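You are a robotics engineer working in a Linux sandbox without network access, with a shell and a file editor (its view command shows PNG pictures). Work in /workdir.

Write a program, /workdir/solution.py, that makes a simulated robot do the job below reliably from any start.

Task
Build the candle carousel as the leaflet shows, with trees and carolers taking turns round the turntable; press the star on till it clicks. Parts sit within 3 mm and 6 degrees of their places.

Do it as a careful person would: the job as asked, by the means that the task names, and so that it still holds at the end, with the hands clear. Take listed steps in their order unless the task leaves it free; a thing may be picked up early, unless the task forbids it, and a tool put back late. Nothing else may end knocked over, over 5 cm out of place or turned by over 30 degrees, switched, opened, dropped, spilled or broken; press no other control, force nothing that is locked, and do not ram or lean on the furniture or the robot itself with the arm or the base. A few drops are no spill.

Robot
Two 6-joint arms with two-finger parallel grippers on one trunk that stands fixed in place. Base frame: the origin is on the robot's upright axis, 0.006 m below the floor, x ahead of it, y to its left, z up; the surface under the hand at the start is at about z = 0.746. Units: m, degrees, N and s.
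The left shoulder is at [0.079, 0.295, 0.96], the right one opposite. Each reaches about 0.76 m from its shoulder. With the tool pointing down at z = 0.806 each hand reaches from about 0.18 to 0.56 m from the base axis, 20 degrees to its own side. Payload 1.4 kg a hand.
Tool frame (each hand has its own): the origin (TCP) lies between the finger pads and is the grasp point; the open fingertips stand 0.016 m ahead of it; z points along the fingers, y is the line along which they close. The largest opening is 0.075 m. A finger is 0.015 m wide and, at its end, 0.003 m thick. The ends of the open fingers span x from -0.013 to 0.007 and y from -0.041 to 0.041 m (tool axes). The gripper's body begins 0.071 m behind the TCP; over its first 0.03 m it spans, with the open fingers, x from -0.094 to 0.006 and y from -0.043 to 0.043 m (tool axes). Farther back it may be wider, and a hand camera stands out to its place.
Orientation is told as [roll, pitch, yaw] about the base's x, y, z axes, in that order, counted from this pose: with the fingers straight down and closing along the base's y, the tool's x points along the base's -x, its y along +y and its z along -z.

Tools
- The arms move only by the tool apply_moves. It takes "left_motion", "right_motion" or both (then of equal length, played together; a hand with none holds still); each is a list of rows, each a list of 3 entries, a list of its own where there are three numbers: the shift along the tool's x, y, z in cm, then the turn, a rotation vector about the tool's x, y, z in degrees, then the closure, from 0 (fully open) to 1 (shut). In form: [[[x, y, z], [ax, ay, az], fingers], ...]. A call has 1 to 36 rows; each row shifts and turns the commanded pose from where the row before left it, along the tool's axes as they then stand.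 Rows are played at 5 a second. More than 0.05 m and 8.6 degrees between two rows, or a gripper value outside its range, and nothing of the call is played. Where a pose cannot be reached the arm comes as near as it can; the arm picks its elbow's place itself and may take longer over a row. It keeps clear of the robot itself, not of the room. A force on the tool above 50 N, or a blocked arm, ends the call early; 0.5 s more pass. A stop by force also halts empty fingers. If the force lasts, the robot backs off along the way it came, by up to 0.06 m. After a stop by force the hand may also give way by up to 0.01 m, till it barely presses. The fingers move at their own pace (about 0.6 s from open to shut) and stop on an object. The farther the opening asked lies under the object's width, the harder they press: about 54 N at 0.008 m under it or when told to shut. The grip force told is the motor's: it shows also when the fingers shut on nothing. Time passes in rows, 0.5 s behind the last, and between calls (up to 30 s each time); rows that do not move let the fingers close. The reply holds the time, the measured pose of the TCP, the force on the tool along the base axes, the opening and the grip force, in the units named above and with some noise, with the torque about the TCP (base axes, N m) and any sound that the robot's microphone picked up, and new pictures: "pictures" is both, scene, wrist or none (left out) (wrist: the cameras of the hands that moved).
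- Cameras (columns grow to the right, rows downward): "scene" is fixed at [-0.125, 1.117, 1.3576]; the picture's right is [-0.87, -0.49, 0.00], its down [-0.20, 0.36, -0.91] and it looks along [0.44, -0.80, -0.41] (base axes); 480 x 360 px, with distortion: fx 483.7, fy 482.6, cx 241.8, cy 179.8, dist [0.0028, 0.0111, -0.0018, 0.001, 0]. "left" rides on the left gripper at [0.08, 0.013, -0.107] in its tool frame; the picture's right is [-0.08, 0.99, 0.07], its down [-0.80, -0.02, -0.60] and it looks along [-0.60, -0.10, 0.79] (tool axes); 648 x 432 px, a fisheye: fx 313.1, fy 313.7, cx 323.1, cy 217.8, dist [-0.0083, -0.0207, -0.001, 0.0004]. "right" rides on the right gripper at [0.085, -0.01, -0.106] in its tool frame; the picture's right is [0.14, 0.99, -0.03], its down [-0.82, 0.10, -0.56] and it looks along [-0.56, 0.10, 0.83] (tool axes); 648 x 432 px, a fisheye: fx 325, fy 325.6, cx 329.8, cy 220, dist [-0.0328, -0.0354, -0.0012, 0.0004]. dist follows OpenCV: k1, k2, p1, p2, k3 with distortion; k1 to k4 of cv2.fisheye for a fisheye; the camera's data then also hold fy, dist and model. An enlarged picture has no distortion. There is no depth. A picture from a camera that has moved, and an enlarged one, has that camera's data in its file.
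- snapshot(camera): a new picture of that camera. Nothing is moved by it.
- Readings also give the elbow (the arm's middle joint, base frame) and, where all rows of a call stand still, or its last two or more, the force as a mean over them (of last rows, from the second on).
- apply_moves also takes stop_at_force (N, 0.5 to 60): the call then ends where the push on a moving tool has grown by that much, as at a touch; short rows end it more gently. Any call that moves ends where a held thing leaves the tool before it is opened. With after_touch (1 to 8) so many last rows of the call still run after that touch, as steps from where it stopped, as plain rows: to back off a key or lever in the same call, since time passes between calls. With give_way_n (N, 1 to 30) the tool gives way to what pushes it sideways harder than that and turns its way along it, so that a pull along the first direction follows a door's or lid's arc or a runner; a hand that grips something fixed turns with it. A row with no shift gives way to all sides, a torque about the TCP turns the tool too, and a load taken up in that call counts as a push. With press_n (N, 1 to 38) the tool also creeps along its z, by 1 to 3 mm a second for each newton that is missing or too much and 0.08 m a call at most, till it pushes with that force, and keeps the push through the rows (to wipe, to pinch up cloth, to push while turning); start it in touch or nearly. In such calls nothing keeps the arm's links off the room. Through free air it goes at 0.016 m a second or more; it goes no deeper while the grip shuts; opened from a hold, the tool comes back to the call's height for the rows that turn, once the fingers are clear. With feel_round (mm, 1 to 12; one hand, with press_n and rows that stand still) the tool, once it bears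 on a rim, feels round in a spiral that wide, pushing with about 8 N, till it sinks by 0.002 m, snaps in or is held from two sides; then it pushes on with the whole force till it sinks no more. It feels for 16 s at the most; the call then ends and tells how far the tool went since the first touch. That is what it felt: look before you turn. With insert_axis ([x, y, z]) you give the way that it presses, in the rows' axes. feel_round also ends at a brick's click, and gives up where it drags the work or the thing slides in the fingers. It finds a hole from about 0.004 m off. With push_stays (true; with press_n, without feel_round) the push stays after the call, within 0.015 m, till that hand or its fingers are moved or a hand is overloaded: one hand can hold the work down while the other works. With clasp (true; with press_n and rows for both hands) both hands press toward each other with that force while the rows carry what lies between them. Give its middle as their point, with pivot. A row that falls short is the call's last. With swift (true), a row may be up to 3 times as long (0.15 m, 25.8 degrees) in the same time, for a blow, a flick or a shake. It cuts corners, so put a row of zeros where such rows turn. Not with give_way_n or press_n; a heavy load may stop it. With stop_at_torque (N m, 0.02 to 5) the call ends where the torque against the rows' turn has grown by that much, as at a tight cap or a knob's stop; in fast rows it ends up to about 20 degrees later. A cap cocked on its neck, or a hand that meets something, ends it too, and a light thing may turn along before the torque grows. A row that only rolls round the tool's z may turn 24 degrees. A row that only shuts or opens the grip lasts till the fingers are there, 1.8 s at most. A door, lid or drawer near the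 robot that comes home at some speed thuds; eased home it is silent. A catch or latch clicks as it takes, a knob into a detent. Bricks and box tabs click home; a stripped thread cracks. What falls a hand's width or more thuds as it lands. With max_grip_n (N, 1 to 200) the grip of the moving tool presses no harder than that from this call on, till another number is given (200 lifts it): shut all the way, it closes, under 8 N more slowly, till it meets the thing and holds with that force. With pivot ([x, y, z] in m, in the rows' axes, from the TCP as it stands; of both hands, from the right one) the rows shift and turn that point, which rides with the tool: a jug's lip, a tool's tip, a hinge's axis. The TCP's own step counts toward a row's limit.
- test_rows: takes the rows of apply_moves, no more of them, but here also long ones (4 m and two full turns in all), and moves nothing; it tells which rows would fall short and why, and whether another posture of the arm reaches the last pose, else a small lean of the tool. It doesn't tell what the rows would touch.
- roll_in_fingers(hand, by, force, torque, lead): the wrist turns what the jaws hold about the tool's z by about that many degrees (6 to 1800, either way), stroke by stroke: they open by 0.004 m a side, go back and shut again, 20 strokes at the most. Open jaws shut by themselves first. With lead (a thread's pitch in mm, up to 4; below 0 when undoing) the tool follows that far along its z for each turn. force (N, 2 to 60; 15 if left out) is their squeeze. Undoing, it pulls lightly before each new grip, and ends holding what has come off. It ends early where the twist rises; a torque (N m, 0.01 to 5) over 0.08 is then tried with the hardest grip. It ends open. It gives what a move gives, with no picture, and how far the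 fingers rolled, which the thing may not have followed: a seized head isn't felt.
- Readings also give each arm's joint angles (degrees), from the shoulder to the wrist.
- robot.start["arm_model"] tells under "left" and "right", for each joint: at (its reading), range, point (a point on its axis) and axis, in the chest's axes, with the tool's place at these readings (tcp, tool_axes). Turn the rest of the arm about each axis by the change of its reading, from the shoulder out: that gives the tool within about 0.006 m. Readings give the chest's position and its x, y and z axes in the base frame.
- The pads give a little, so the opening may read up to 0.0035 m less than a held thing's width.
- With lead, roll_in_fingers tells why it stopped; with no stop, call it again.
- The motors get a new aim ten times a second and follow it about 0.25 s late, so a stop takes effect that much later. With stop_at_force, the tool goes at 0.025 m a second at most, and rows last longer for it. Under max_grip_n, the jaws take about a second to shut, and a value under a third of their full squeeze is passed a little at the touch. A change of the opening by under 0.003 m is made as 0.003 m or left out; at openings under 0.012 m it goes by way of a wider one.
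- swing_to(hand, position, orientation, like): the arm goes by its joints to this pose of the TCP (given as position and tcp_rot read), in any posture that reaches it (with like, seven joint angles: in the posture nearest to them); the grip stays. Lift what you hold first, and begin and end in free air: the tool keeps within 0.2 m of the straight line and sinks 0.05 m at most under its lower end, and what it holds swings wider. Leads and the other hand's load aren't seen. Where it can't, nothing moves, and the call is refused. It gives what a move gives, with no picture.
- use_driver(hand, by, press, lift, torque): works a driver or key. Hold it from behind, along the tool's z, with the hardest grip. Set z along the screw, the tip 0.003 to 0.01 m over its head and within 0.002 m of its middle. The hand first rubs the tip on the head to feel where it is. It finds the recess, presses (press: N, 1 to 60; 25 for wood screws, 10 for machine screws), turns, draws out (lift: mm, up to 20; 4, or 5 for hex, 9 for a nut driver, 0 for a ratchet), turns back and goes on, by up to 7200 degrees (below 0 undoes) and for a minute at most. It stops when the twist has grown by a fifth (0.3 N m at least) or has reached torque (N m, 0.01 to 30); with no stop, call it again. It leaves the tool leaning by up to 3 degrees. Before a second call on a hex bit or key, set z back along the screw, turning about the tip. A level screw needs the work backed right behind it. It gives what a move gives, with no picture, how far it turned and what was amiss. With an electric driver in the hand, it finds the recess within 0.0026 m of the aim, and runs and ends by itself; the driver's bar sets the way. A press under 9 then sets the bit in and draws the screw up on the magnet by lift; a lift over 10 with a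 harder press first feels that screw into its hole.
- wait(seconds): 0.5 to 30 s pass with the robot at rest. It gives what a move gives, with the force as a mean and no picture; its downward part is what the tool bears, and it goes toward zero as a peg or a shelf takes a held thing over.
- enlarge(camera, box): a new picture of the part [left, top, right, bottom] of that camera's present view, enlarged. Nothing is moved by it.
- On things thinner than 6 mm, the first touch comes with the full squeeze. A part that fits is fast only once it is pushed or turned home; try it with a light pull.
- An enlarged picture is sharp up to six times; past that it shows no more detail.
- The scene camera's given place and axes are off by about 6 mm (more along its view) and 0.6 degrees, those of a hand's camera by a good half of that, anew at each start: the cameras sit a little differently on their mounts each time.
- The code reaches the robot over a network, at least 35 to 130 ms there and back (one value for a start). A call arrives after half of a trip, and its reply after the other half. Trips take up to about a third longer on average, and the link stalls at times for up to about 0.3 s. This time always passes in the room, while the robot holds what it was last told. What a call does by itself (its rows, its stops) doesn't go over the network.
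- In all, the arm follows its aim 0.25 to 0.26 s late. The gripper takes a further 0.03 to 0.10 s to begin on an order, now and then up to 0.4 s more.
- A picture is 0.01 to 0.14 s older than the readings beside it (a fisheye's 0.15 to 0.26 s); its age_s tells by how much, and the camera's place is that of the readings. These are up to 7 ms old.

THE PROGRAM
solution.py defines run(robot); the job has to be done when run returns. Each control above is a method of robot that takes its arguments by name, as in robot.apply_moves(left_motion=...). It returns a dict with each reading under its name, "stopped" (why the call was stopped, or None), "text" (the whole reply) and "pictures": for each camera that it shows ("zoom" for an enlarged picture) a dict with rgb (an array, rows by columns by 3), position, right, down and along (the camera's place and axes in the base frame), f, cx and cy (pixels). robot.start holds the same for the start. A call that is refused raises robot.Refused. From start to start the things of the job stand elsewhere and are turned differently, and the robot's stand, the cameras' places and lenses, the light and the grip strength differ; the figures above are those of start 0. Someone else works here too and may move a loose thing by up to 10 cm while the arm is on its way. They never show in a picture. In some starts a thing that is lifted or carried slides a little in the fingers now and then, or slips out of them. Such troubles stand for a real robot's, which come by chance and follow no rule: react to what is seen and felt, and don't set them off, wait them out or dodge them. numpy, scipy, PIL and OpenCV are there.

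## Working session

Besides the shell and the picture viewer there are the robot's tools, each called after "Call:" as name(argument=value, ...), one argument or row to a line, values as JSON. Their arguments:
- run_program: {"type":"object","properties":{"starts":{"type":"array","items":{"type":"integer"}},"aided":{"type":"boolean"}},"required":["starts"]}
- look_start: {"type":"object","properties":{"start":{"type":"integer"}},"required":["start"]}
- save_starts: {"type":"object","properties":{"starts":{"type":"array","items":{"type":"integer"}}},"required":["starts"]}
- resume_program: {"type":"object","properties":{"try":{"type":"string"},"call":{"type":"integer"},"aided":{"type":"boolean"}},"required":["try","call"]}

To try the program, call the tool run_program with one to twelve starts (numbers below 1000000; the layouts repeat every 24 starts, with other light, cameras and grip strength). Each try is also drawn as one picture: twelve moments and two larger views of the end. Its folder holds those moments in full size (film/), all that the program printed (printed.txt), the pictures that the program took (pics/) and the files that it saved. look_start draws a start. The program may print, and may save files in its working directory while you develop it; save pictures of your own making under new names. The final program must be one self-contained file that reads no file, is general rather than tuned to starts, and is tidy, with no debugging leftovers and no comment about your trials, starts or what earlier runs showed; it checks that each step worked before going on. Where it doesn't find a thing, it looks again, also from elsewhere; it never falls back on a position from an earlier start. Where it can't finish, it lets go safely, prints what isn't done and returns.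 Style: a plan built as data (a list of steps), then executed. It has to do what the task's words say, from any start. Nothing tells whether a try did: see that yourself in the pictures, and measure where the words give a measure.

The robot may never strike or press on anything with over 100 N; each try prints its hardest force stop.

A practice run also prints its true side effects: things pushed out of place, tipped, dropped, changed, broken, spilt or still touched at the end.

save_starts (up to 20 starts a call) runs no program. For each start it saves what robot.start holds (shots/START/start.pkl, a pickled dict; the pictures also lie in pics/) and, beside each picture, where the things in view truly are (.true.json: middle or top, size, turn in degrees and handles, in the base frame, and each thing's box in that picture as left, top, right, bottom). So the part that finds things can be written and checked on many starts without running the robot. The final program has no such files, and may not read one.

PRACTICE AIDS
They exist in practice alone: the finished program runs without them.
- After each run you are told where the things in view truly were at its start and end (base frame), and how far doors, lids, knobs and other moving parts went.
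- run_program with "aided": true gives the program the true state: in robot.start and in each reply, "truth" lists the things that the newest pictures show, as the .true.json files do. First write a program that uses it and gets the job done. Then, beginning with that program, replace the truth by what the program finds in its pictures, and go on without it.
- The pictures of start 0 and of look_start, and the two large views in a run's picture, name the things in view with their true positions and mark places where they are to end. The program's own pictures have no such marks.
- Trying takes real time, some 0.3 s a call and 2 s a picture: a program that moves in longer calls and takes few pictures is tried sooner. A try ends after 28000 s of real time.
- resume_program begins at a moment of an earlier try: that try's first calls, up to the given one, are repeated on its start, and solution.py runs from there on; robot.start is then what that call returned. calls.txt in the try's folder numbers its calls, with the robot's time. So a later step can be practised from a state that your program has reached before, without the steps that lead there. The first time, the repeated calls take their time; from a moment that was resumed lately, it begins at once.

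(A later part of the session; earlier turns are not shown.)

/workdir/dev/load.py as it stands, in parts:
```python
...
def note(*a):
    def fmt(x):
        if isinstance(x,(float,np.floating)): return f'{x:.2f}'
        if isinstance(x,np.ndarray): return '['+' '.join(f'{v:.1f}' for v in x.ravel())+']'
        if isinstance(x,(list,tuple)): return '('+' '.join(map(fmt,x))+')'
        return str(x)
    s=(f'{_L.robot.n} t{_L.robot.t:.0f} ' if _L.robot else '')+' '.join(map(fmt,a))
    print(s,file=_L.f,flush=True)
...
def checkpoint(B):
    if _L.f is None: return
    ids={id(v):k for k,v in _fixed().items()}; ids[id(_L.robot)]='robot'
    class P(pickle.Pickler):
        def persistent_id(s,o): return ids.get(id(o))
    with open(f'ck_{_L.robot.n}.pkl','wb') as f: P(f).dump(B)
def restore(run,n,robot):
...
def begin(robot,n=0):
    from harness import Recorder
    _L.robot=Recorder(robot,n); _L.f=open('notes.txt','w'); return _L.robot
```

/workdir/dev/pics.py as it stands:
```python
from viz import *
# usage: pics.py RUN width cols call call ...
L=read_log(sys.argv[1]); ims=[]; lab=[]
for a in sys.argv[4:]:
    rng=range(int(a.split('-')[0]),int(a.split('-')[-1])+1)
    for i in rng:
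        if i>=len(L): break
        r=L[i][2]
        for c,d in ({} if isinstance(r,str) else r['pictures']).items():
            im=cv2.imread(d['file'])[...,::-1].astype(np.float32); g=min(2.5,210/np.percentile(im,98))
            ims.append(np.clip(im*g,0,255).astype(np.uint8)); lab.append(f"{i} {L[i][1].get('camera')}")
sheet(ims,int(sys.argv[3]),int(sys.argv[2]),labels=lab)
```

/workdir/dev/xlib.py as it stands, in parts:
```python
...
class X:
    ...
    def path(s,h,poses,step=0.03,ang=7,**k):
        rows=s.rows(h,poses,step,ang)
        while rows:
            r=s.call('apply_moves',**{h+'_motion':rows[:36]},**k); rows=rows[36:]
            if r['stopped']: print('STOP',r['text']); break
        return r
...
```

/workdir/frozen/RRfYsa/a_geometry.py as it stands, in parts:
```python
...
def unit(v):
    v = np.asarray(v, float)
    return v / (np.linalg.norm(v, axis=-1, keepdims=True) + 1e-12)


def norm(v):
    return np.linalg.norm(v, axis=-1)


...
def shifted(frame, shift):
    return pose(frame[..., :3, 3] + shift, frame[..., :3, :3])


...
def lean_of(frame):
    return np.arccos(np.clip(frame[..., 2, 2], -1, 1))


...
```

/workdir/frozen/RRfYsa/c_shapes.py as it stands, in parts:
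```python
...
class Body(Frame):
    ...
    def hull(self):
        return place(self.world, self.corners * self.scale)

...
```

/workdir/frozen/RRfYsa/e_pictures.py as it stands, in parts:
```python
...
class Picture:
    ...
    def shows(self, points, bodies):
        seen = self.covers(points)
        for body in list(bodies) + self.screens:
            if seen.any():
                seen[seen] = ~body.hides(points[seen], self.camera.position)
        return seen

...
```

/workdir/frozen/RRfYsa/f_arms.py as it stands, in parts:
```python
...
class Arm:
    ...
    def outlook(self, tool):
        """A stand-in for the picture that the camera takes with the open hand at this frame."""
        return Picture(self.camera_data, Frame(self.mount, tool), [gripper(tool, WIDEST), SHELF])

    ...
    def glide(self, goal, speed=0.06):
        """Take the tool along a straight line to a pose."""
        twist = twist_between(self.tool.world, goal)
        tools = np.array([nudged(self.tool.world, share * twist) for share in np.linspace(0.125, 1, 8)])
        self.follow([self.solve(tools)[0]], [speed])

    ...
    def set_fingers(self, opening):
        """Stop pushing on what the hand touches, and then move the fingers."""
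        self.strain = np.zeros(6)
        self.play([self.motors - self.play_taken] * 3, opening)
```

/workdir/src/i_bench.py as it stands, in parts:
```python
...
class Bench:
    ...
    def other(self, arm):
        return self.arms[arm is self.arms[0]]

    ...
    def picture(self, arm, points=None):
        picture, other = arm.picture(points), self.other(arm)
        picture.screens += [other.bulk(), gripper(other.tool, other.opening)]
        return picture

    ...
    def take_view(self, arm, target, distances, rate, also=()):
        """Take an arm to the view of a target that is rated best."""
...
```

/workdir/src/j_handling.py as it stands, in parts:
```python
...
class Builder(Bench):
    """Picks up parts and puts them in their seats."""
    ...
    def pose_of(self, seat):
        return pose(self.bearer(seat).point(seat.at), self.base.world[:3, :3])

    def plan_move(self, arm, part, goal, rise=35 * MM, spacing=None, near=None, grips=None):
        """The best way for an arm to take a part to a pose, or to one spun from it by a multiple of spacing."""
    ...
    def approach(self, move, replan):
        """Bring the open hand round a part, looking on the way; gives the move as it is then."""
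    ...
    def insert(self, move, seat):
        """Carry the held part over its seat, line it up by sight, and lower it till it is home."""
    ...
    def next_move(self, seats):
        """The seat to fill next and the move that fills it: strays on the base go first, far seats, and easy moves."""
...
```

Call:
run_program(
  starts=[2,27,28,30,42,44],
)

```text
start 2: the program ran to its end; ended at 1086 s after 711 calls; force stops 0; side effects: none; picture: runs/022_start2/film.png
truly, at the start (base frame, m): carousel base middle [0.48, 0.016, 0.762], turned -73.0 degrees; carousel turntable middle [0.403, -0.316, 0.774], turned 157.0 degrees; green fir tree middle [0.364, 0.381, 0.773], turned -19.0 degrees; red caroler middle [0.358, 0.212, 0.776], turned 89.0 degrees; green fir tree middle [0.231, 0.156, 0.773], turned -95.0 degrees; red caroler middle [0.325, 0.297, 0.776], turned 120.0 degrees; carousel pillar middle [0.428, 0.345, 0.812], turned -127.0 degrees; carousel candle middle [0.396, 0.327, 0.785], turned 148.0 degrees; carousel pillar middle [0.443, 0.266, 0.812], turned 19.0 degrees; carousel candle middle [0.406, 0.274, 0.785], turned -164.0 degrees; carousel pillar middle [0.47, 0.232, 0.812], turned 46.0 degrees; carousel candle middle [0.416, 0.221, 0.785], turned 100.0 degrees; carousel pillar middle [0.48, 0.179, 0.812], turned -79.0 degrees; carousel candle middle [0.426, 0.169, 0.785], turned -79.0 degrees; carousel cross middle [0.41, -0.192, 0.764], turned 84.0 degrees; carousel spindle middle [0.285, 0.297, 0.825], turned 173.0 degrees
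truly, at the end (base frame, m): carousel base middle [0.418, 0.012, 0.762], turned -77.0 degrees; carousel turntable middle [0.418, 0.012, 0.785], turned -167.0 degrees; green fir tree middle [0.389, 0.005, 0.807], turned -66.0 degrees; red caroler middle [0.425, -0.017, 0.805], turned 28.0 degrees; green fir tree middle [0.447, 0.019, 0.807], turned -140.0 degrees; red caroler middle [0.411, 0.04, 0.805], turned 28.0 degrees; carousel pillar middle [0.471, -0.021, 0.823], turned -173.0 degrees; carousel candle middle [0.494, 0.03, 0.796], turned 117.0 degrees; carousel pillar middle [0.451, 0.065, 0.823], turned 32.0 degrees; carousel candle middle [0.341, -0.006, 0.796], turned -31.0 degrees; carousel pillar middle [0.364, 0.045, 0.823], turned 29.0 degrees; carousel candle middle [0.399, 0.088, 0.796], turned 38.0 degrees; carousel pillar middle [0.385, -0.041, 0.823], turned -65.0 degrees; carousel candle middle [0.436, -0.065, 0.796], turned -36.0 degrees; carousel cross middle [0.418, 0.012, 0.882], turned 103.0 degrees; carousel spindle middle [0.418, 0.012, 0.854], turned 24.0 degrees
Could not lower the spindle through the cross: no hand can take the spindle to its place.
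Could not put the fan on the spindle: the fan does not sit right.
Could not put the fan on the spindle: the fan does not sit right.
Could not put the star on the fan: the fingers missed the star.
The carousel is built.

start 27: the program ran to its end; ended at 531 s after 369 calls; force stops 0; side effects: wc spindle is still touched; picture: runs/022_start27/film.png
truly, at the start (base frame, m): carousel base middle [0.416, -0.018, 0.76], turned -86.0 degrees; carousel turntable middle [0.386, -0.453, 0.765], turned 104.0 degrees; green fir tree middle [0.292, 0.344, 0.772], turned 115.0 degrees; red caroler middle [0.275, 0.195, 0.775], turned 100.0 degrees; green fir tree middle [0.201, 0.197, 0.772], turned -152.0 degrees; red caroler middle [0.292, 0.248, 0.775], turned 130.0 degrees; carousel pillar middle [0.402, 0.292, 0.812], turned 18.0 degrees; carousel candle middle [0.369, 0.299, 0.784], turned -173.0 degrees; carousel pillar middle [0.409, 0.243, 0.812], turned 54.0 degrees; carousel candle middle [0.372, 0.243, 0.784], turned -98.0 degrees; carousel pillar middle [0.432, 0.19, 0.812], turned -5.0 degrees; carousel candle middle [0.374, 0.187, 0.784], turned -177.0 degrees; carousel pillar middle [0.435, 0.135, 0.812], turned -87.0 degrees; carousel candle middle [0.377, 0.131, 0.784], turned -87.0 degrees; carousel cross middle [0.224, -0.246, 0.762], turned -169.0 degrees; carousel spindle middle [0.259, 0.284, 0.826], turned 160.0 degrees
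truly, at the end (base frame, m): carousel base middle [0.384, -0.031, 0.76], turned -85.0 degrees; carousel turntable middle [0.384, -0.031, 0.784], turned -172.0 degrees; green fir tree middle [0.414, -0.027, 0.807], turned 31.0 degrees; red caroler middle [0.388, -0.061, 0.805], turned 91.0 degrees; green fir tree middle [0.353, -0.036, 0.807], turned 92.0 degrees; red caroler middle [0.38, -0.001, 0.805], turned -149.0 degrees; carousel pillar middle [0.334, 0.011, 0.824], turned -6.0 degrees; carousel candle middle [0.368, 0.299, 0.784], turned -173.0 degrees; carousel pillar middle [0.426, 0.019, 0.824], turned 61.0 degrees; carousel candle middle [0.371, 0.243, 0.784], turned -98.0 degrees; carousel pillar middle [0.342, -0.082, 0.824], turned -14.0 degrees; carousel candle middle [0.374, 0.187, 0.784], turned -177.0 degrees; carousel pillar middle [0.434, -0.073, 0.824], turned -96.0 degrees; carousel candle middle [0.377, 0.131, 0.784], turned -87.0 degrees; carousel cross middle [0.384, -0.03, 0.885], turned -85.0 degrees; carousel spindle middle [0.383, -0.03, 0.998], turned 120.0 degrees
truly, parts that move: brown mailer left inner wall turns from 90 (shut) to 0 (open) degrees: 0 at the start, 0 to 0 on the way, 0 at the end
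Could not lay the cross on the pillars: the right arm has no clear way.
Could not lower the spindle through the cross: the spindle is not seen in the fingers.
Could not free the hands: there is no place to leave the spindle.
Could not free the hands: there is no place to leave the spindle.
Could not free the hands: there is no place to leave the spindle.
Could not free the hands: there is no place to leave the spindle.
Could not take the hands clear: there is no place to leave the spindle.
Not done: free the hands; find the base; find the parts; set out the base; set the turntable in the bearing; put carolers and trees on the pegs in turns; stand the pillars in the sockets; lay the cross on the pillars; lower the spindle through the cross; stand the candles in the cups; put the fan on the spindle; put the star on the fan; press the star on till it clicks; look the carousel over; take the hands clear.

start 28: the program ran to its end; ended at 1194 s after 826 calls; force stops 0; side effects: none; picture: runs/022_start28/film.png
truly, at the start (base frame, m): carousel base middle [0.577, -0.105, 0.746], turned -100.0 degrees; carousel turntable middle [0.315, -0.491, 0.751], turned 148.0 degrees; green fir tree middle [0.519, 0.27, 0.757], turned 45.0 degrees; red caroler middle [0.424, 0.181, 0.76], turned 35.0 degrees; green fir tree middle [0.345, 0.046, 0.741], turned -112.0 degrees; red caroler middle [0.44, 0.289, 0.755], turned 53.0 degrees; carousel pillar middle [0.613, 0.213, 0.797], turned 14.0 degrees; carousel candle middle [0.536, 0.204, 0.769], turned -127.0 degrees; carousel pillar middle [0.584, 0.175, 0.797], turned 53.0 degrees; carousel candle middle [0.552, 0.165, 0.769], turned 41.0 degrees; carousel pillar middle [0.602, 0.105, 0.797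], turned -34.0 degrees; carousel candle middle [0.546, 0.111, 0.769], turned 78.0 degrees; carousel pillar middle [0.597, 0.052, 0.797], turned -96.0 degrees; carousel candle middle [0.541, 0.057, 0.769], turned -96.0 degrees; carousel cross middle [0.448, -0.3, 0.748], turned -109.0 degrees; carousel spindle middle [0.447, 0.203, 0.81], turned 123.0 degrees
truly, at the end (base frame, m): carousel base middle [0.412, -0.077, 0.746], turned -100.0 degrees; carousel turntable middle [0.413, -0.076, 0.769], turned -101.0 degrees; green fir tree middle [0.407, -0.105, 0.791], turned -39.0 degrees; red caroler middle [0.384, -0.071, 0.789], turned -35.0 degrees; green fir tree middle [0.419, -0.047, 0.791], turned 31.0 degrees; red caroler middle [0.442, -0.082, 0.789], turned 29.0 degrees; carousel pillar middle [0.465, -0.041, 0.808], turned -10.0 degrees; carousel candle middle [0.426, 0.001, 0.78], turned -150.0 degrees; carousel pillar middle [0.449, -0.129, 0.808], turned -16.0 degrees; carousel candle middle [0.334, -0.063, 0.78], turned 17.0 degrees; carousel pillar middle [0.36, -0.113, 0.808], turned -43.0 degrees; carousel candle middle [0.398, -0.155, 0.78], turned 129.0 degrees; carousel pillar middle [0.376, -0.025, 0.808], turned -135.0 degrees; carousel candle middle [0.491, -0.091, 0.78], turned 91.0 degrees; carousel cross middle [0.413, -0.077, 0.867], turned -100.0 degrees; carousel spindle middle [0.412, -0.077, 0.838], turned 84.0 degrees
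Could not stand the candles in the cups: the candle does not sit right.
Could not stand the candles in the cups: the candle is not where it was.
Could not put the star on the fan: the fingers missed the star.
Could not put the star on the fan: the fingers missed the star.
Could not put the star on the fan: the fingers missed the star.
Could not put the star on the fan: the fingers missed the star.
Could not put the star on the fan: the fingers missed the star.
Not done: put the star on the fan; press the star on till it clicks; look the carousel over; take the hands clear.

start 30: the program ran to its end; ended at 1531 s after 776 calls; force stops 0; side effects: none; picture: runs/022_start30/film.png
truly, at the start (base frame, m): carousel base middle [0.482, 0.082, 0.754], turned -88.0 degrees; carousel turntable middle [0.344, -0.311, 0.765], turned 114.0 degrees; green fir tree middle [0.368, 0.434, 0.766], turned -89.0 degrees; red caroler middle [0.349, 0.325, 0.769], turned -170.0 degrees; green fir tree middle [0.274, 0.344, 0.766], turned -174.0 degrees; red caroler middle [0.369, 0.356, 0.769], turned -144.0 degrees; carousel pillar middle [0.512, 0.404, 0.807], turned 165.0 degrees; carousel candle middle [0.453, 0.4, 0.778], turned -6.0 degrees; carousel pillar middle [0.515, 0.347, 0.807], turned 166.0 degrees; carousel candle middle [0.456, 0.344, 0.778], turned 167.0 degrees; carousel pillar middle [0.518, 0.291, 0.807], turned -64.0 degrees; carousel candle middle [0.46, 0.287, 0.778], turned -31.0 degrees; carousel pillar middle [0.522, 0.234, 0.807], turned -87.0 degrees; carousel candle middle [0.463, 0.231, 0.778], turned -87.0 degrees; carousel cross middle [0.353, -0.163, 0.756], turned 102.0 degrees; carousel spindle middle [0.325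, 0.382, 0.821], turned 12.0 degrees
truly, at the end (base frame, m): carousel base middle [0.402, 0.072, 0.754], turned -89.0 degrees; carousel turntable middle [0.402, 0.072, 0.778], turned -88.0 degrees; green fir tree middle [0.4, 0.102, 0.802], turned -117.0 degrees; red caroler middle [0.432, 0.073, 0.799], turned 132.0 degrees; green fir tree middle [0.402, 0.041, 0.802], turned 173.0 degrees; red caroler middle [0.37, 0.07, 0.799], turned 52.0 degrees; carousel pillar middle [0.45, 0.026, 0.819], turned 136.0 degrees; carousel candle middle [0.4, 0.155, 0.79], turned -79.0 degrees; carousel pillar middle [0.447, 0.12, 0.819], turned 138.0 degrees; carousel candle middle [0.404, -0.011, 0.79], turned 139.0 degrees; carousel pillar middle [0.356, 0.024, 0.819], turned -107.0 degrees; carousel candle middle [0.485, 0.074, 0.79], turned -90.0 degrees; carousel pillar middle [0.353, 0.118, 0.819], turned -114.0 degrees; carousel candle middle [0.319, 0.07, 0.79], turned -115.0 degrees; carousel cross middle [0.401, 0.072, 0.881], turned 91.0 degrees; carousel spindle middle [0.401, 0.071, 0.851], turned -29.0 degrees
Could not put the star on the fan: there is no room for the left arm.
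Could not put the star on the fan: the star does not sit right.
Could not put the star on the fan: the fingers missed the star.
Could not find the parts: the star was not found.
Could not find the parts: the star was not found.
Not done: find the parts; set out the base; set the turntable in the bearing; put carolers and trees on the pegs in turns; stand the pillars in the sockets; lay the cross on the pillars; lower the spindle through the cross; stand the candles in the cups; put the fan on the spindle; put the star on the fan; press the star on till it clicks; look the carousel over; take the hands clear.

start 42: the program ran to its end; ended at 1140 s after 745 calls; force stops 0; side effects: none; picture: runs/022_start42/film.png
truly, at the start (base frame, m): carousel base middle [0.543, -0.058, 0.764], turned -100.0 degrees; carousel turntable middle [0.311, -0.44, 0.775], turned -25.0 degrees; green fir tree middle [0.514, 0.347, 0.776], turned 22.0 degrees; red caroler middle [0.381, 0.329, 0.758], turned 75.0 degrees; green fir tree middle [0.368, 0.178, 0.776], turned -48.0 degrees; red caroler middle [0.57, 0.338, 0.773], turned -168.0 degrees; carousel pillar middle [0.596, 0.287, 0.819], turned 15.0 degrees; carousel candle middle [0.562, 0.288, 0.789], turned -164.0 degrees; carousel pillar middle [0.612, 0.219, 0.819], turned -39.0 degrees; carousel candle middle [0.552, 0.229, 0.789], turned -67.0 degrees; carousel pillar middle [0.602, 0.16, 0.819], turned -102.0 degrees; carousel candle middle [0.541, 0.171, 0.789], turned -78.0 degrees; carousel pillar middle [0.592, 0.102, 0.819], turned -100.0 degrees; carousel candle middle [0.531, 0.112, 0.789], turned -100.0 degrees; carousel cross middle [0.336, -0.266, 0.766], turned -12.0 degrees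; carousel spindle middle [0.422, 0.292, 0.834], turned 104.0 degrees
truly, at the end (base frame, m): carousel base middle [0.385, -0.027, 0.764], turned -101.0 degrees; carousel turntable middle [0.386, -0.027, 0.789], turned 80.0 degrees; green fir tree middle [0.392, 0.005, 0.814], turned -140.0 degrees; red caroler middle [0.354, -0.022, 0.811], turned -89.0 degrees; green fir tree middle [0.38, -0.059, 0.814], turned -31.0 degrees; red caroler middle [0.417, -0.032, 0.811], turned -130.0 degrees; carousel pillar middle [0.347, 0.031, 0.832], turned -13.0 degrees; carousel candle middle [0.403, 0.058, 0.802], turned 124.0 degrees; carousel pillar middle [0.443, 0.012, 0.832], turned -81.0 degrees; carousel candle middle [0.301, -0.01, 0.802], turned -109.0 degrees; carousel pillar middle [0.424, -0.084, 0.832], turned -129.0 degrees; carousel candle middle [0.471, -0.043, 0.802], turned -120.0 degrees; carousel pillar middle [0.328, -0.065, 0.832], turned -142.0 degrees; carousel candle middle [0.369, -0.112, 0.802], turned -36.0 degrees; carousel cross middle [0.385, -0.027, 0.896], turned 79.0 degrees; carousel spindle middle [0.386, -0.027, 0.865], turned 61.0 degrees
Could not stand the candles in the cups: the candle does not sit right.
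Could not put the star on the fan: the fingers missed the star.
Could not put the star on the fan: the fingers missed the star.
Could not put the star on the fan: the fingers missed the star.
Could not put the star on the fan: the fingers missed the star.
Could not put the star on the fan: there is no room to grip the star.
Not done: put the star on the fan; press the star on till it clicks; look the carousel over; take the hands clear.

start 44: the program ran to its end; ended at 828 s after 551 calls; force stops 0; side effects: none; picture: runs/022_start44/film.png
truly, at the start (base frame, m): carousel base middle [0.402, 0.081, 0.759], turned -89.0 degrees; carousel turntable middle [0.275, -0.292, 0.772], turned -81.0 degrees; green fir tree middle [0.334, 0.529, 0.754], turned -10.0 degrees; red caroler middle [0.247, 0.502, 0.753], turned -165.0 degrees; green fir tree middle [0.164, 0.478, 0.771], turned 151.0 degrees; red caroler middle [0.285, 0.326, 0.775], turned 169.0 degrees; carousel pillar middle [0.418, 0.427, 0.816], turned -152.0 degrees; carousel candle middle [0.355, 0.426, 0.785], turned 132.0 degrees; carousel pillar middle [0.419, 0.366, 0.816], turned -137.0 degrees; carousel candle middle [0.356, 0.365, 0.785], turned 121.0 degrees; carousel pillar middle [0.42, 0.306, 0.816], turned 15.0 degrees; carousel candle middle [0.357, 0.305, 0.785], turned 160.0 degrees; carousel pillar middle [0.421, 0.245, 0.816], turned -89.0 degrees; carousel candle middle [0.358, 0.244, 0.785], turned -89.0 degrees; carousel cross middle [0.227, -0.162, 0.762], turned 101.0 degrees; carousel spindle middle [0.234, 0.393, 0.831], turned -63.0 degrees
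truly, at the end (base frame, m): carousel base middle [0.402, 0.081, 0.759], turned -89.0 degrees; carousel turntable middle [0.402, 0.08, 0.785], turned -84.0 degrees; green fir tree middle [0.399, 0.113, 0.81], turned -102.0 degrees; red caroler middle [0.369, 0.077, 0.808], turned 53.0 degrees; green fir tree middle [0.405, 0.047, 0.81], turned -83.0 degrees; red caroler middle [0.435, 0.084, 0.808], turned 113.0 degrees; carousel pillar middle [0.351, 0.13, 0.828], turned 163.0 degrees; carousel candle middle [0.49, 0.082, 0.798], turned 162.0 degrees; carousel pillar middle [0.451, 0.132, 0.828], turned -167.0 degrees; carousel candle middle [0.4, 0.17, 0.798], turned 106.0 degrees; carousel pillar middle [0.352, 0.029, 0.828], turned -30.0 degrees; carousel candle middle [0.313, 0.079, 0.798], turned -80.0 degrees; carousel pillar middle [0.453, 0.031, 0.828], turned -119.0 degrees; carousel candle middle [0.403, -0.008, 0.798], turned -74.0 degrees; carousel cross middle [0.402, 0.08, 0.894], turned -179.0 degrees; carousel spindle middle [0.402, 0.08, 0.863], turned -152.0 degrees
The carousel is built.
```

```bash
cd /workdir/dev; for r in 28 42 30 2 44; do echo == $r; awk '/(STAGE|MOVE) star/{f=1} f' ../runs/022_start$r/notes.txt | grep -v 'build\|INSPECT\|near\|BASE\|bring\|stock\|press ' | awk '/approach/{a=$0;next} /closed|pinched/{print a} 1' | sed 's/approach \[[^]]*\]/appr/; s/tool \[[^]]*\]//' | cut -c1-110; done
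```

```text
== 28
615 t839 STAGE star left 5.27 for 6.71
618 t848 look star  part [-0.2 1.3 -1.5 2.7 8.1 1.5] 0.76
624 t856  appr [-1.1 0.0 -5.5 -0.0 0.2 -0.0] room -3.68
625 t858  closed 27.50 of 27.96
631 t873 MOVE star [0.0 0.0 33.0] left 2.55 tilt 72.00
634 t879 look star  part [1.3 0.9 -0.8 -1.5 7.3 4.3] 0.78
640 t888  appr [0.9 -0.3 -9.5 0.1 -0.0 0.2] room 40.00
641 t889  closed 15.60 of 27.96
643 t892 TROUBLE put the star on the fan : the fingers missed the star
670 t937 MOVE star [0.0 0.0 33.0] left 5.48 tilt 88.00
673 t944 look star  part [-0.2 0.5 -2.3 1.6 0.8 0.6] 0.78
680 t953  appr [2.2 0.4 -7.4 0.3 -0.7 0.2] room 40.00
681 t954  closed 16.30 of 27.96
683 t957 TROUBLE put the star on the fan : the fingers missed the star
709 t1004 STAGE star left 7.22 for 7.33
712 t1010 look star  part [1.5 -2.1 -4.6 2.6 -1.2 0.7] 0.75
721 t1021  appr [1.6 -0.2 -5.8 -0.1 -0.3 -0.0] room 22.72
722 t1022  closed 15.00 of 27.96
724 t1025 TROUBLE put the star on the fan : the fingers missed the star
750 t1068 MOVE star [0.0 0.0 33.0] left 6.02 tilt 72.00
753 t1079 look star  part [1.2 -0.3 -6.1 1.3 -0.1 1.3] 0.73
763 t1091  appr [-0.4 0.2 -9.2 0.4 -0.0 -0.1] room 40.00
764 t1093  closed 16.00 of 27.96
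766 t1096 TROUBLE put the star on the fan : the fingers missed the star
792 t1139 STAGE star left 7.24 for 7.71
795 t1146 look star  part [4.8 -0.8 -4.4 -1.1 -0.0 1.4] 0.74
804 t1157  appr [1.8 0.6 -4.3 0.1 -0.5 -0.1] room 33.88
805 t1158  closed 39.80 of 40.28
811 t1168 MOVE star [0.0 0.0 33.0] left 3.40 tilt 80.00
814 t1172 look star  part [-0.0 0.3 -0.7 0.5 0.9 0.8] 0.79
820 t1179  appr [0.4 -1.2 -9.0 0.2 -0.2 -0.1] room 40.00
821 t1181  closed 16.30 of 27.96
823 t1184 TROUBLE put the star on the fan : the fingers missed the star
826 t1194 END
== 42
569 t827 STAGE star left 6.37 for 12.11
572 t835 look star  part [0.5 -1.1 -0.9 6.6 8.9 -1.8] 0.67
578 t844  appr [0.4 -0.2 -2.9 -0.0 -0.1 -0.0] room -0.69
579 t845  closed 44.10 of 43.84
585 t858 MOVE star [0.0 0.0 33.0] left 2.78 tilt 72.00
588 t862 look star  part [0.2 0.2 -2.9 -0.2 11.1 -0.9] 0.57
594 t871  appr [0.8 0.1 -9.8 0.3 -0.3 -0.0] room 40.00
595 t872  closed 18.20 of 30.43
597 t876 TROUBLE put the star on the fan : the fingers missed the star
624 t922 MOVE star [0.0 0.0 33.0] left 4.61 tilt 88.00
627 t927 look star  part [-1.5 -0.6 -0.1 -9.7 17.5 -9.5] 0.78
633 t936  appr [0.2 0.2 -6.9 0.2 -0.2 0.1] room 40.00
634 t937  closed 18.10 of 30.43
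636 t941 TROUBLE put the star on the fan : the fingers missed the star
662 t986 MOVE star [0.0 0.0 33.0] left 7.48 tilt 88.00
665 t994 look star  part [-0.6 -0.1 2.0 2.0 0.9 0.0] 0.77
671 t1003  appr [-2.1 -2.2 -7.5 0.1 0.5 -0.3] room 40.00
672 t1005  closed 18.80 of 30.43
674 t1008 TROUBLE put the star on the fan : the fingers missed the star
700 t1054 STAGE star left 7.10 for 8.11
703 t1062 look star  part [-0.1 -1.4 -1.9 -0.4 -4.1 -0.1] 0.73
711 t1073  appr [0.3 0.1 -6.3 0.0 -0.1 0.0] room 20.89
712 t1074  closed 18.10 of 30.43
714 t1078 TROUBLE put the star on the fan : the fingers missed the star
740 t1124 MOVE star [0.0 0.0 33.0] left 7.16 tilt 88.00
743 t1132 look star  part [-0.7 0.4 2.1 0.2 -1.1 -0.2] 0.78
743 t1132 TROUBLE put the star on the fan : there is no room to grip the star
745 t1140 END
== 30
464 t644 STAGE star left 8.85 for inf
467 t653 look star  part [0.9 0.6 -0.6 0.2 -2.5 -0.0] 0.70
474 t662  appr [-1.2 -0.2 -4.0 -0.1 0.5 -0.1] room -2.63
475 t664  closed 41.80 of 41.74
477 t669 TROUBLE put the star on the fan : there is no room for the left arm
509 t725 STAGE star left 6.72 for inf
512 t734 look star  part [0.4 0.1 0.6 0.1 -3.2 -0.7] 0.78
518 t742  appr [0.4 0.2 -5.8 -0.0 -0.0 -0.1] room -4.11
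519 t743  closed 28.20 of 28.97
526 t762 MOVE star [0.0 0.0 33.0] right 3.44 tilt 80.00
530 t769 look star  part [0.7 0.6 -5.5 -3.4 -4.2 -0.7] 0.74
536 t779  appr [2.2 1.2 -7.4 0.5 -0.8 -0.1] room 22.21
537 t780  closed 28.20 of 28.97
544 t794   load (0.59) [-0.4 3.0 0.3 2.0 1.2 5.6]
547 t797   load (0.38) [2.6 -0.1 -3.7 1.2 -0.3 0.4]
547 t797  lined up [4.8 -0.8 2.0 -0.2 0.2 1.2]
551 t800   load (0.50) [-2.7 -0.2 2.8 3.3 0.8 -0.4]
551 t800  lined up [-1.4 -1.6 -0.7 1.1 -0.6 3.1]
554 t803   load (0.53) [-0.0 0.2 0.9 2.5 0.8 0.5]
554 t803  lined up [-1.3 -0.0 0.6 -0.0 -0.7 2.7]
557 t806   load (0.49) [-0.8 0.3 1.5 2.6 0.7 0.8]
557 t806  lined up [-1.6 -0.7 -0.5 -0.8 -0.5 3.0]
560 t809   load (0.48) [0.4 0.0 -0.7 3.0 1.8 0.2]
560 t809  home 0.00 [-0.8 0.2 -11.6 -2.4 -0.3 2.9]
564 t813   load (0.48) [-0.5 0.1 1.3 2.7 0.3 0.1]
564 t813  lined up [-1.8 -0.8 0.5 -0.1 -0.3 3.0]
567 t816   load (0.48) [-0.5 0.1 1.1 2.7 1.0 0.1]
567 t816  lined up [-2.5 -1.4 -0.1 0.5 -0.6 2.9]
570 t818   load (0.45) [-1.1 0.1 2.5 3.0 0.2 0.5]
570 t818  lined up [-4.5 -2.5 -1.2 -0.6 -0.2 2.9]
573 t821   load (0.41) [-2.3 -0.1 4.8 2.9 0.3 0.5]
573 t821  lined up [-8.2 -4.8 -3.7 -0.4 -0.1 3.1]
576 t826   load (0.36) [-0.9 0.6 7.6 3.4 1.3 2.6]
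576 t826  home 1.50 [-13.5 -8.5 -17.9 -5.1 -0.6 3.4]
581 t831   load (0.31) [-1.4 -0.2 -2.1 6.7 1.7 -1.6]
581 t831  lined up [10.2 1.3 -0.5 1.3 0.9 6.4]
584 t834   load (0.36) [-1.9 0.4 7.8 3.0 -1.4 2.6]
584 t834  lined up [-2.0 -1.8 -3.6 -3.3 -0.0 2.9]
588 t838   load (0.34) [-3.1 -0.3 1.6 4.5 0.8 -0.9]
588 t838  lined up [-0.8 -0.3 -2.3 0.6 0.4 4.6]
592 t842   load (0.19 0.30) [-5.3 -3.2 12.4 3.4 -1.2 0.8]
592 t842  lined up [-8.1 -8.5 -5.3 -1.8 0.9 2.8]
595 t848   load (0.54) [-3.4 -0.9 3.1 3.3 -1.2 2.4]
595 t848  home 2.50 [-2.0 -2.4 -3.2 -3.1 -0.2 3.0]
599 t852   load (0.24 0.15 0.30) [-7.4 4.5 8.1 4.6 0.7 1.1]
599 t852  lined up [-0.9 -9.4 -4.5 -1.0 -0.5 4.7]
603 t856   load (0.36) [-0.5 -1.5 4.1 3.2 1.0 0.7]
603 t856  lined up [-1.9 -3.3 -1.1 -0.2 -0.5 3.1]
607 t860   load (0.36) [-0.1 -4.9 1.3 2.8 -0.0 1.5]
607 t860  lined up [-7.0 3.7 -1.0 -1.1 -0.6 3.1]
610 t862   load (0.23 0.41) [15.8 -0.9 -1.9 2.4 4.0 -1.6]
610 t862  lined up [-1.9 4.3 14.2 3.6 0.1 3.1]
613 t869   load (0.45) [1.2 0.1 3.7 3.0 1.6 -0.1]
613 t869  home 2.50 [-2.2 -4.1 1.7 0.5 0.1 3.1]
617 t874 SEATED star [2.3 -3.1 -1.5 -4.0 -0.4 -3.2] 0.45 at [1.2 -3.0 208.0]
617 t874 TROUBLE put the star on the fan : the star does not sit right
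660 t1028 MOVE star [0.0 0.0 33.0] left 2.72 tilt 72.00
663 t1055 look star  part [0.3 -0.0 -4.7 -0.0 -1.2 3.2] 0.62
670 t1065  appr [-0.2 -2.2 -8.2 0.5 -0.7 -0.6] room 20.96
671 t1066  closed 17.00 of 28.97
673 t1070 TROUBLE put the star on the fan : the fingers missed the star
726 t1299 TROUBLE find the parts : the star was not found
774 t1524 TROUBLE find the parts : the star was not found
776 t1531 END
== 2
614 t929 STAGE star left 7.53 for inf
617 t936 look star  part [0.4 0.3 1.8 1.7 0.4 -0.8] 0.77
620 t941  appr [0.5 -0.4 0.0 -0.0 -0.0 -0.0] room 2.23
621 t943  closed 26.50 of 27.45
627 t957 MOVE star [0.0 0.0 33.0] left 3.56 tilt 80.00
630 t959 look star  part [-1.1 1.8 -3.8 -10.6 -9.2 -0.1] 0.77
636 t967  appr [-1.8 0.2 -5.5 -0.0 0.1 0.0] room -4.91
637 t969  closed 15.60 of 27.45
639 t972 TROUBLE put the star on the fan : the fingers missed the star
665 t1015 MOVE star [0.0 0.0 33.0] left 5.09 tilt 72.00
668 t1021 look star  part [-0.4 0.2 -2.5 -0.9 -2.6 -1.1] 0.70
674 t1030  appr [-0.3 -0.4 -6.0 -0.2 -0.1 -0.0] room -4.56
675 t1032  closed 26.50 of 27.45
681 t1046   load (0.53) [3.2 -1.8 -4.7 2.7 2.5 -3.4]
684 t1049   load (0.59) [-0.2 -0.1 0.2 -0.2 -0.2 -0.3]
684 t1049  lined up [-0.1 1.1 0.4 0.0 0.1 0.2]
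687 t1052   load (0.51) [0.4 -0.1 0.1 0.9 -0.1 0.1]
687 t1052  home 0.00 [0.3 0.1 0.1 0.1 0.2 0.9]
691 t1056 SEATED star [-0.1 -0.0 -0.3 -0.5 -0.2 0.8] 0.52 at [-0.8 -1.1 209.9]
691 t1056 PRESS left 4.68 lever 68.88
694 t1062 look star  part [1.0 -2.0 -1.4 0.3 -0.1 -1.2] 0.94
697 t1066  appr [0.5 -0.3 -0.7 0.0 0.1 -0.0] room 9.47
698 t1068  pinched 4.70 [-36.2 35.2 -29.3 -23.2 -14.2 -38.8]
704 t1073 SEATED star [-0.5 0.3 -1.2 -0.3 0.1 -0.4] 0.71 at [-1.9 2.0 208.3]
711 t1086 END
== 44
481 t717 STAGE star left 7.10 for inf
484 t725 look star  part [1.9 -3.3 -0.4 -2.6 -14.7 -4.9] 0.70
487 t732  appr [0.7 0.3 -1.5 0.0 -0.0 -0.0] room 0.63
488 t733  closed 40.40 of 44.76
494 t746 MOVE star [0.0 0.0 33.0] left 2.64 tilt 80.00
497 t752 look star  part [1.7 -1.3 -4.8 4.7 9.7 -1.1] 0.74
503 t761  appr [-0.6 -2.5 -5.1 -1.0 0.1 -0.1] room -4.70
504 t762  closed 30.40 of 31.07
511 t776   load (0.45) [0.2 -2.2 -0.8 0.9 0.7 -3.4]
514 t778   load (0.51) [0.7 0.6 -1.3 -5.2 0.5 -0.4]
514 t778  lined up [0.1 -1.0 1.7 0.2 -0.3 -5.3]
517 t781   load (0.47) [-0.0 -1.1 -0.0 6.2 -0.1 -0.1]
517 t781  lined up [0.9 -0.3 -0.3 -0.2 -0.4 6.0]
520 t784   load (0.53) [0.1 1.1 -0.0 -5.4 -0.1 0.1]
520 t784  lined up [-0.9 -0.3 1.5 -0.0 0.4 -5.2]
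523 t787   load (0.47) [-0.0 -1.0 -0.0 5.5 0.1 -0.0]
523 t787  lined up [0.5 0.6 -1.1 0.0 -0.5 5.3]
526 t792   load (0.63) [-0.2 1.1 0.4 -5.3 -0.7 0.2]
526 t792  home 0.00 [-0.9 -0.4 -0.4 0.4 1.5 -5.0]
530 t796 SEATED star [-0.3 1.1 -0.5 0.9 0.6 4.9] 0.50 at [-1.2 0.1 209.8]
530 t796 PRESS right 6.02 lever 85.41
533 t799 look star  part [1.8 0.9 -0.9 -1.9 -1.2 -2.5] 0.74
536 t804  appr [-0.2 0.1 0.9 0.2 -0.2 0.0] room 12.00
537 t805  pinched 5.20 [47.7 37.0 -34.5 -31.9 -1.1 0.1]
543 t811 SEATED star [0.2 0.3 -1.7 0.5 0.3 1.9] 0.56 at [1.4 -0.5 208.5]
551 t828 END
```

```bash
cd /workdir; cat > dev/mkx.sh <<'X'
#!/bin/sh
# usage: mkx.sh experiment.py [run call]
mkdir -p /workdir/frozen; D=$(mktemp -d /workdir/frozen/XXXXXX); cp /workdir/src/*.py $D; cp $1 $D/z_experiment.py; chmod 755 $D
cat > /workdir/solution.py <<Y
import os; os.environ['OPENBLAS_NUM_THREADS']='1'; os.environ['SRC']='$D'
import sys; sys.path.insert(0,'/workdir/dev')
import load as L, traceback
def run(robot):
    robot=L.begin(robot,${3:-0}); RUN='$2'; B=L.restore(RUN,${3:-0},robot) if RUN else L.Builder(robot)
    try: L.experiment(B,robot)
    except Exception: L.note('CRASH',traceback.format_exc()[-900:])
    L.note('END'); L.checkpoint(B)
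Y
X
cat > dev/x1.py <<'X'
def experiment(B,robot):
    seat,move=B.next_move([TOP]); arm=move.arm; star=move.part
    note('star',star.middle*1000,lean_of(star.world)/DEG,star.hull()[:,2].min()*1000,B.table*1000,move.grip[:3,3]*1000,move.grip[:3,:3]*100)
    move=B.approach(move,lambda near:B.plan_move(arm,star,B.pose_of(seat),near=near,**seat.options))
    note('star',star.middle*1000,lean_of(star.world)/DEG,star.hull()[:,2].min()*1000,B.table*1000,move.grip[:3,3]*1000,move.grip[:3,:3]*100)
    o=B.other(arm)
    def rate(outlook,_):
        way=outlook.camera.position-star.middle
        return 3*outlook.shows(star.hull()[::5],[t for t in B.things if t is not star]).mean()-8*norm(way)-2*abs(unit(way)[2]-.4)
    with suppress(NoWay): B.take_view(o,star.middle,(.2,.26,.32,.4),rate)
    checkpoint(B)
    def pics():
        for a in (arm,o): a.picture(star.hull())
    pics()
    for w in (31,27,23,19,15):
        arm.set_fingers(w*MM); note('opening',arm.opening/MM,robot.last[arm.hand+'_grip_force']); pics()
    arm.glide(shifted(arm.tool.world,.03*UP)); pics()
X
sh dev/mkx.sh dev/x1.py 022_start28 631; ls runs/022_start28/ck_631.pkl; cd dev; python pics.py 022_start28 330 4 617-618 633-634 672-673 711-712 752-753 813-814
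```

```text
runs/022_start28/ck_631.pkl
```

View /tmp/m.png

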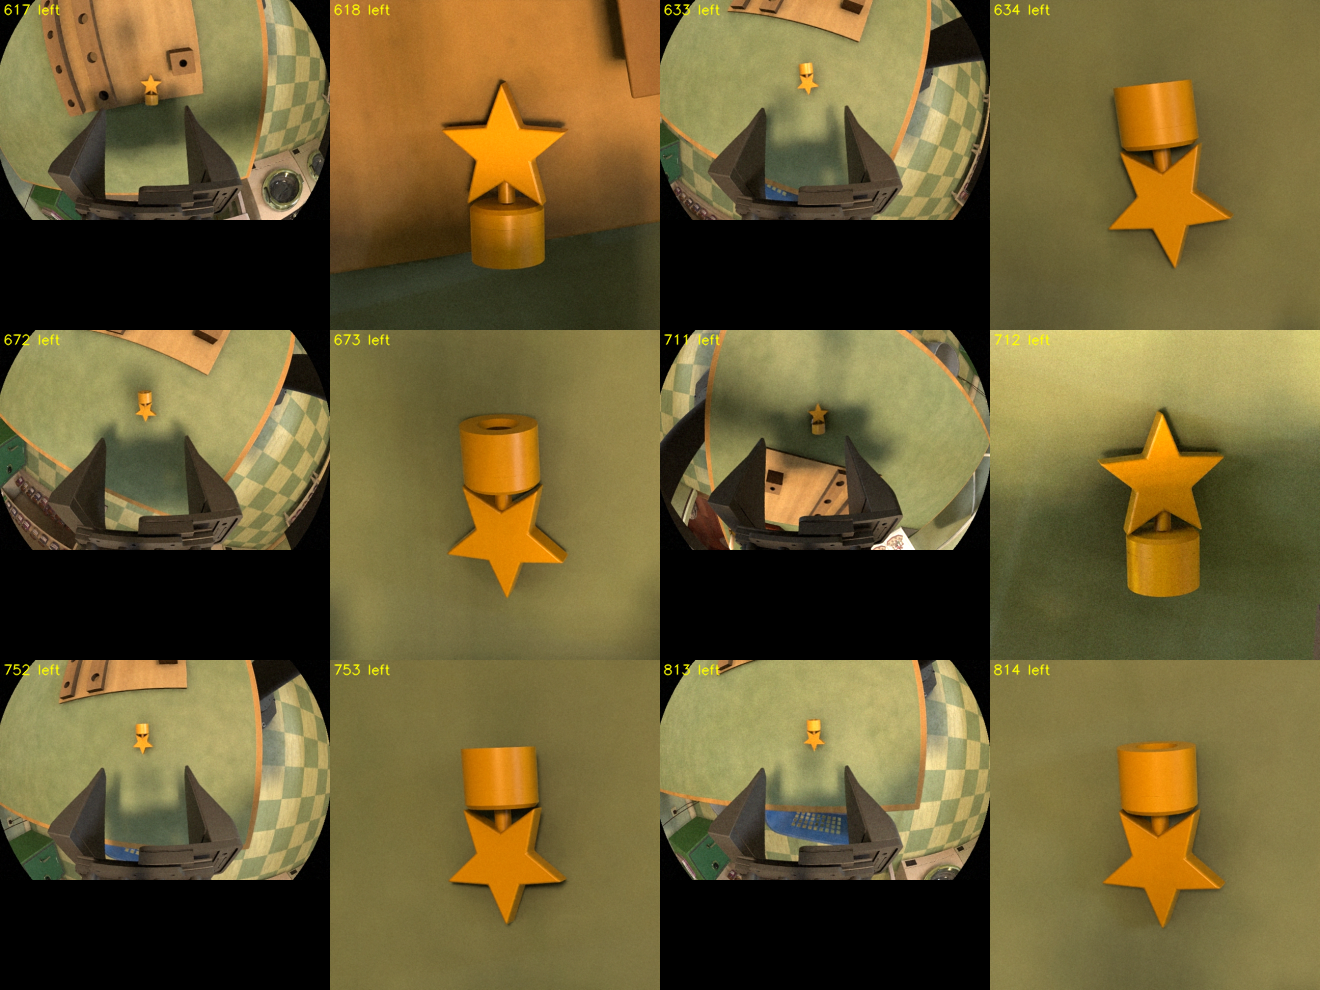

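Call:
resume_program(
  try="022_start28",
  call=631,
)

```text
start 28: the program ran to its end; ended at 901 s after 31 calls; force stops 0; side effects: none; picture: runs/023_start28/film.png
truly, at the start (base frame, m): carousel base middle [0.577, -0.105, 0.746], turned -100.0 degrees; carousel turntable middle [0.315, -0.491, 0.751], turned 148.0 degrees; green fir tree middle [0.519, 0.27, 0.757], turned 45.0 degrees; red caroler middle [0.424, 0.181, 0.76], turned 35.0 degrees; green fir tree middle [0.345, 0.046, 0.741], turned -112.0 degrees; red caroler middle [0.44, 0.289, 0.755], turned 53.0 degrees; carousel pillar middle [0.613, 0.213, 0.797], turned 14.0 degrees; carousel candle middle [0.536, 0.204, 0.769], turned -127.0 degrees; carousel pillar middle [0.584, 0.175, 0.797], turned 53.0 degrees; carousel candle middle [0.552, 0.165, 0.769], turned 41.0 degrees; carousel pillar middle [0.602, 0.105, 0.797], turned -34.0 degrees; carousel candle middle [0.546, 0.111, 0.769], turned 78.0 degrees; carousel pillar middle [0.597, 0.052, 0.797], turned -96.0 degrees; carousel candle middle [0.541, 0.057, 0.769], turned -96.0 degrees; carousel cross middle [0.448, -0.3, 0.748], turned -109.0 degrees; carousel spindle middle [0.447, 0.203, 0.81], turned 123.0 degrees
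truly, at the end (base frame, m): carousel base middle [0.412, -0.077, 0.746], turned -100.0 degrees; carousel turntable middle [0.413, -0.076, 0.769], turned -101.0 degrees; red caroler middle [0.384, -0.071, 0.789], turned -35.0 degrees; green fir tree middle [0.419, -0.047, 0.791], turned 31.0 degrees; red caroler middle [0.442, -0.082, 0.789], turned 29.0 degrees; carousel pillar middle [0.465, -0.041, 0.808], turned -10.0 degrees; carousel candle middle [0.426, 0.001, 0.78], turned -150.0 degrees; carousel pillar middle [0.449, -0.129, 0.808], turned -16.0 degrees; carousel pillar middle [0.36, -0.113, 0.808], turned -43.0 degrees; carousel pillar middle [0.376, -0.025, 0.808], turned -135.0 degrees; carousel candle middle [0.491, -0.091, 0.78], turned 91.0 degrees; carousel cross middle [0.413, -0.077, 0.867], turned -100.0 degrees; carousel fan middle [0.411, -0.078, 0.915], turned -100.0 degrees; gold star middle [0.486, 0.324, 0.738], turned -173.0 degrees; pillar rack middle [0.521, 0.141, 0.748], turned -96.0 degrees
```

```bash
cd /workdir/dev; cut -c1-200 ../runs/023_start28/notes.txt; python pics.py 023_start28 300 4 641-662
```

```text
631 t0 star [462.8 331.4 733.7] 99.23 726.36 727.67 [-11.2 0.0 31.0] [-30.9 0.0 95.1 0.0 100.0 0.0 -95.1 0.0 -30.9]
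633 t879   near ()
634 t879 look star tool [1.5 -4.2 2.4 -0.3 -0.5 0.0] part [1.6 1.2 -0.2 -1.5 7.1 4.3] 0.78
635 t882  approach [-0.3 0.1 1.5 0.1 -0.1 0.0] [-0.3 0.1 1.5 0.1 -0.1 0.0] room 40.00
636 t884  approach [-0.9 -0.3 -0.3 0.1 -0.2 -0.0] [-0.9 -0.3 -0.3 0.1 -0.2 -0.0] room 40.00
640 t888  approach [1.4 -1.3 -9.5 0.1 -0.3 0.1] [1.4 -1.3 -9.5 0.1 -0.3 0.1] room 40.00
640 t888 star [463.9 332.8 733.9] 98.44 726.54 727.67 [-11.1 3.0 29.4] [-16.8 25.9 95.1 4.5 96.6 -25.5 -98.5 0.0 -17.4]
645 t894 opening 30.60 0.00
648 t895 opening 26.50 0.00
651 t897 opening 22.40 0.10
654 t898 opening 18.40 0.00
657 t900 opening 14.60 0.00
662 t901 END
```

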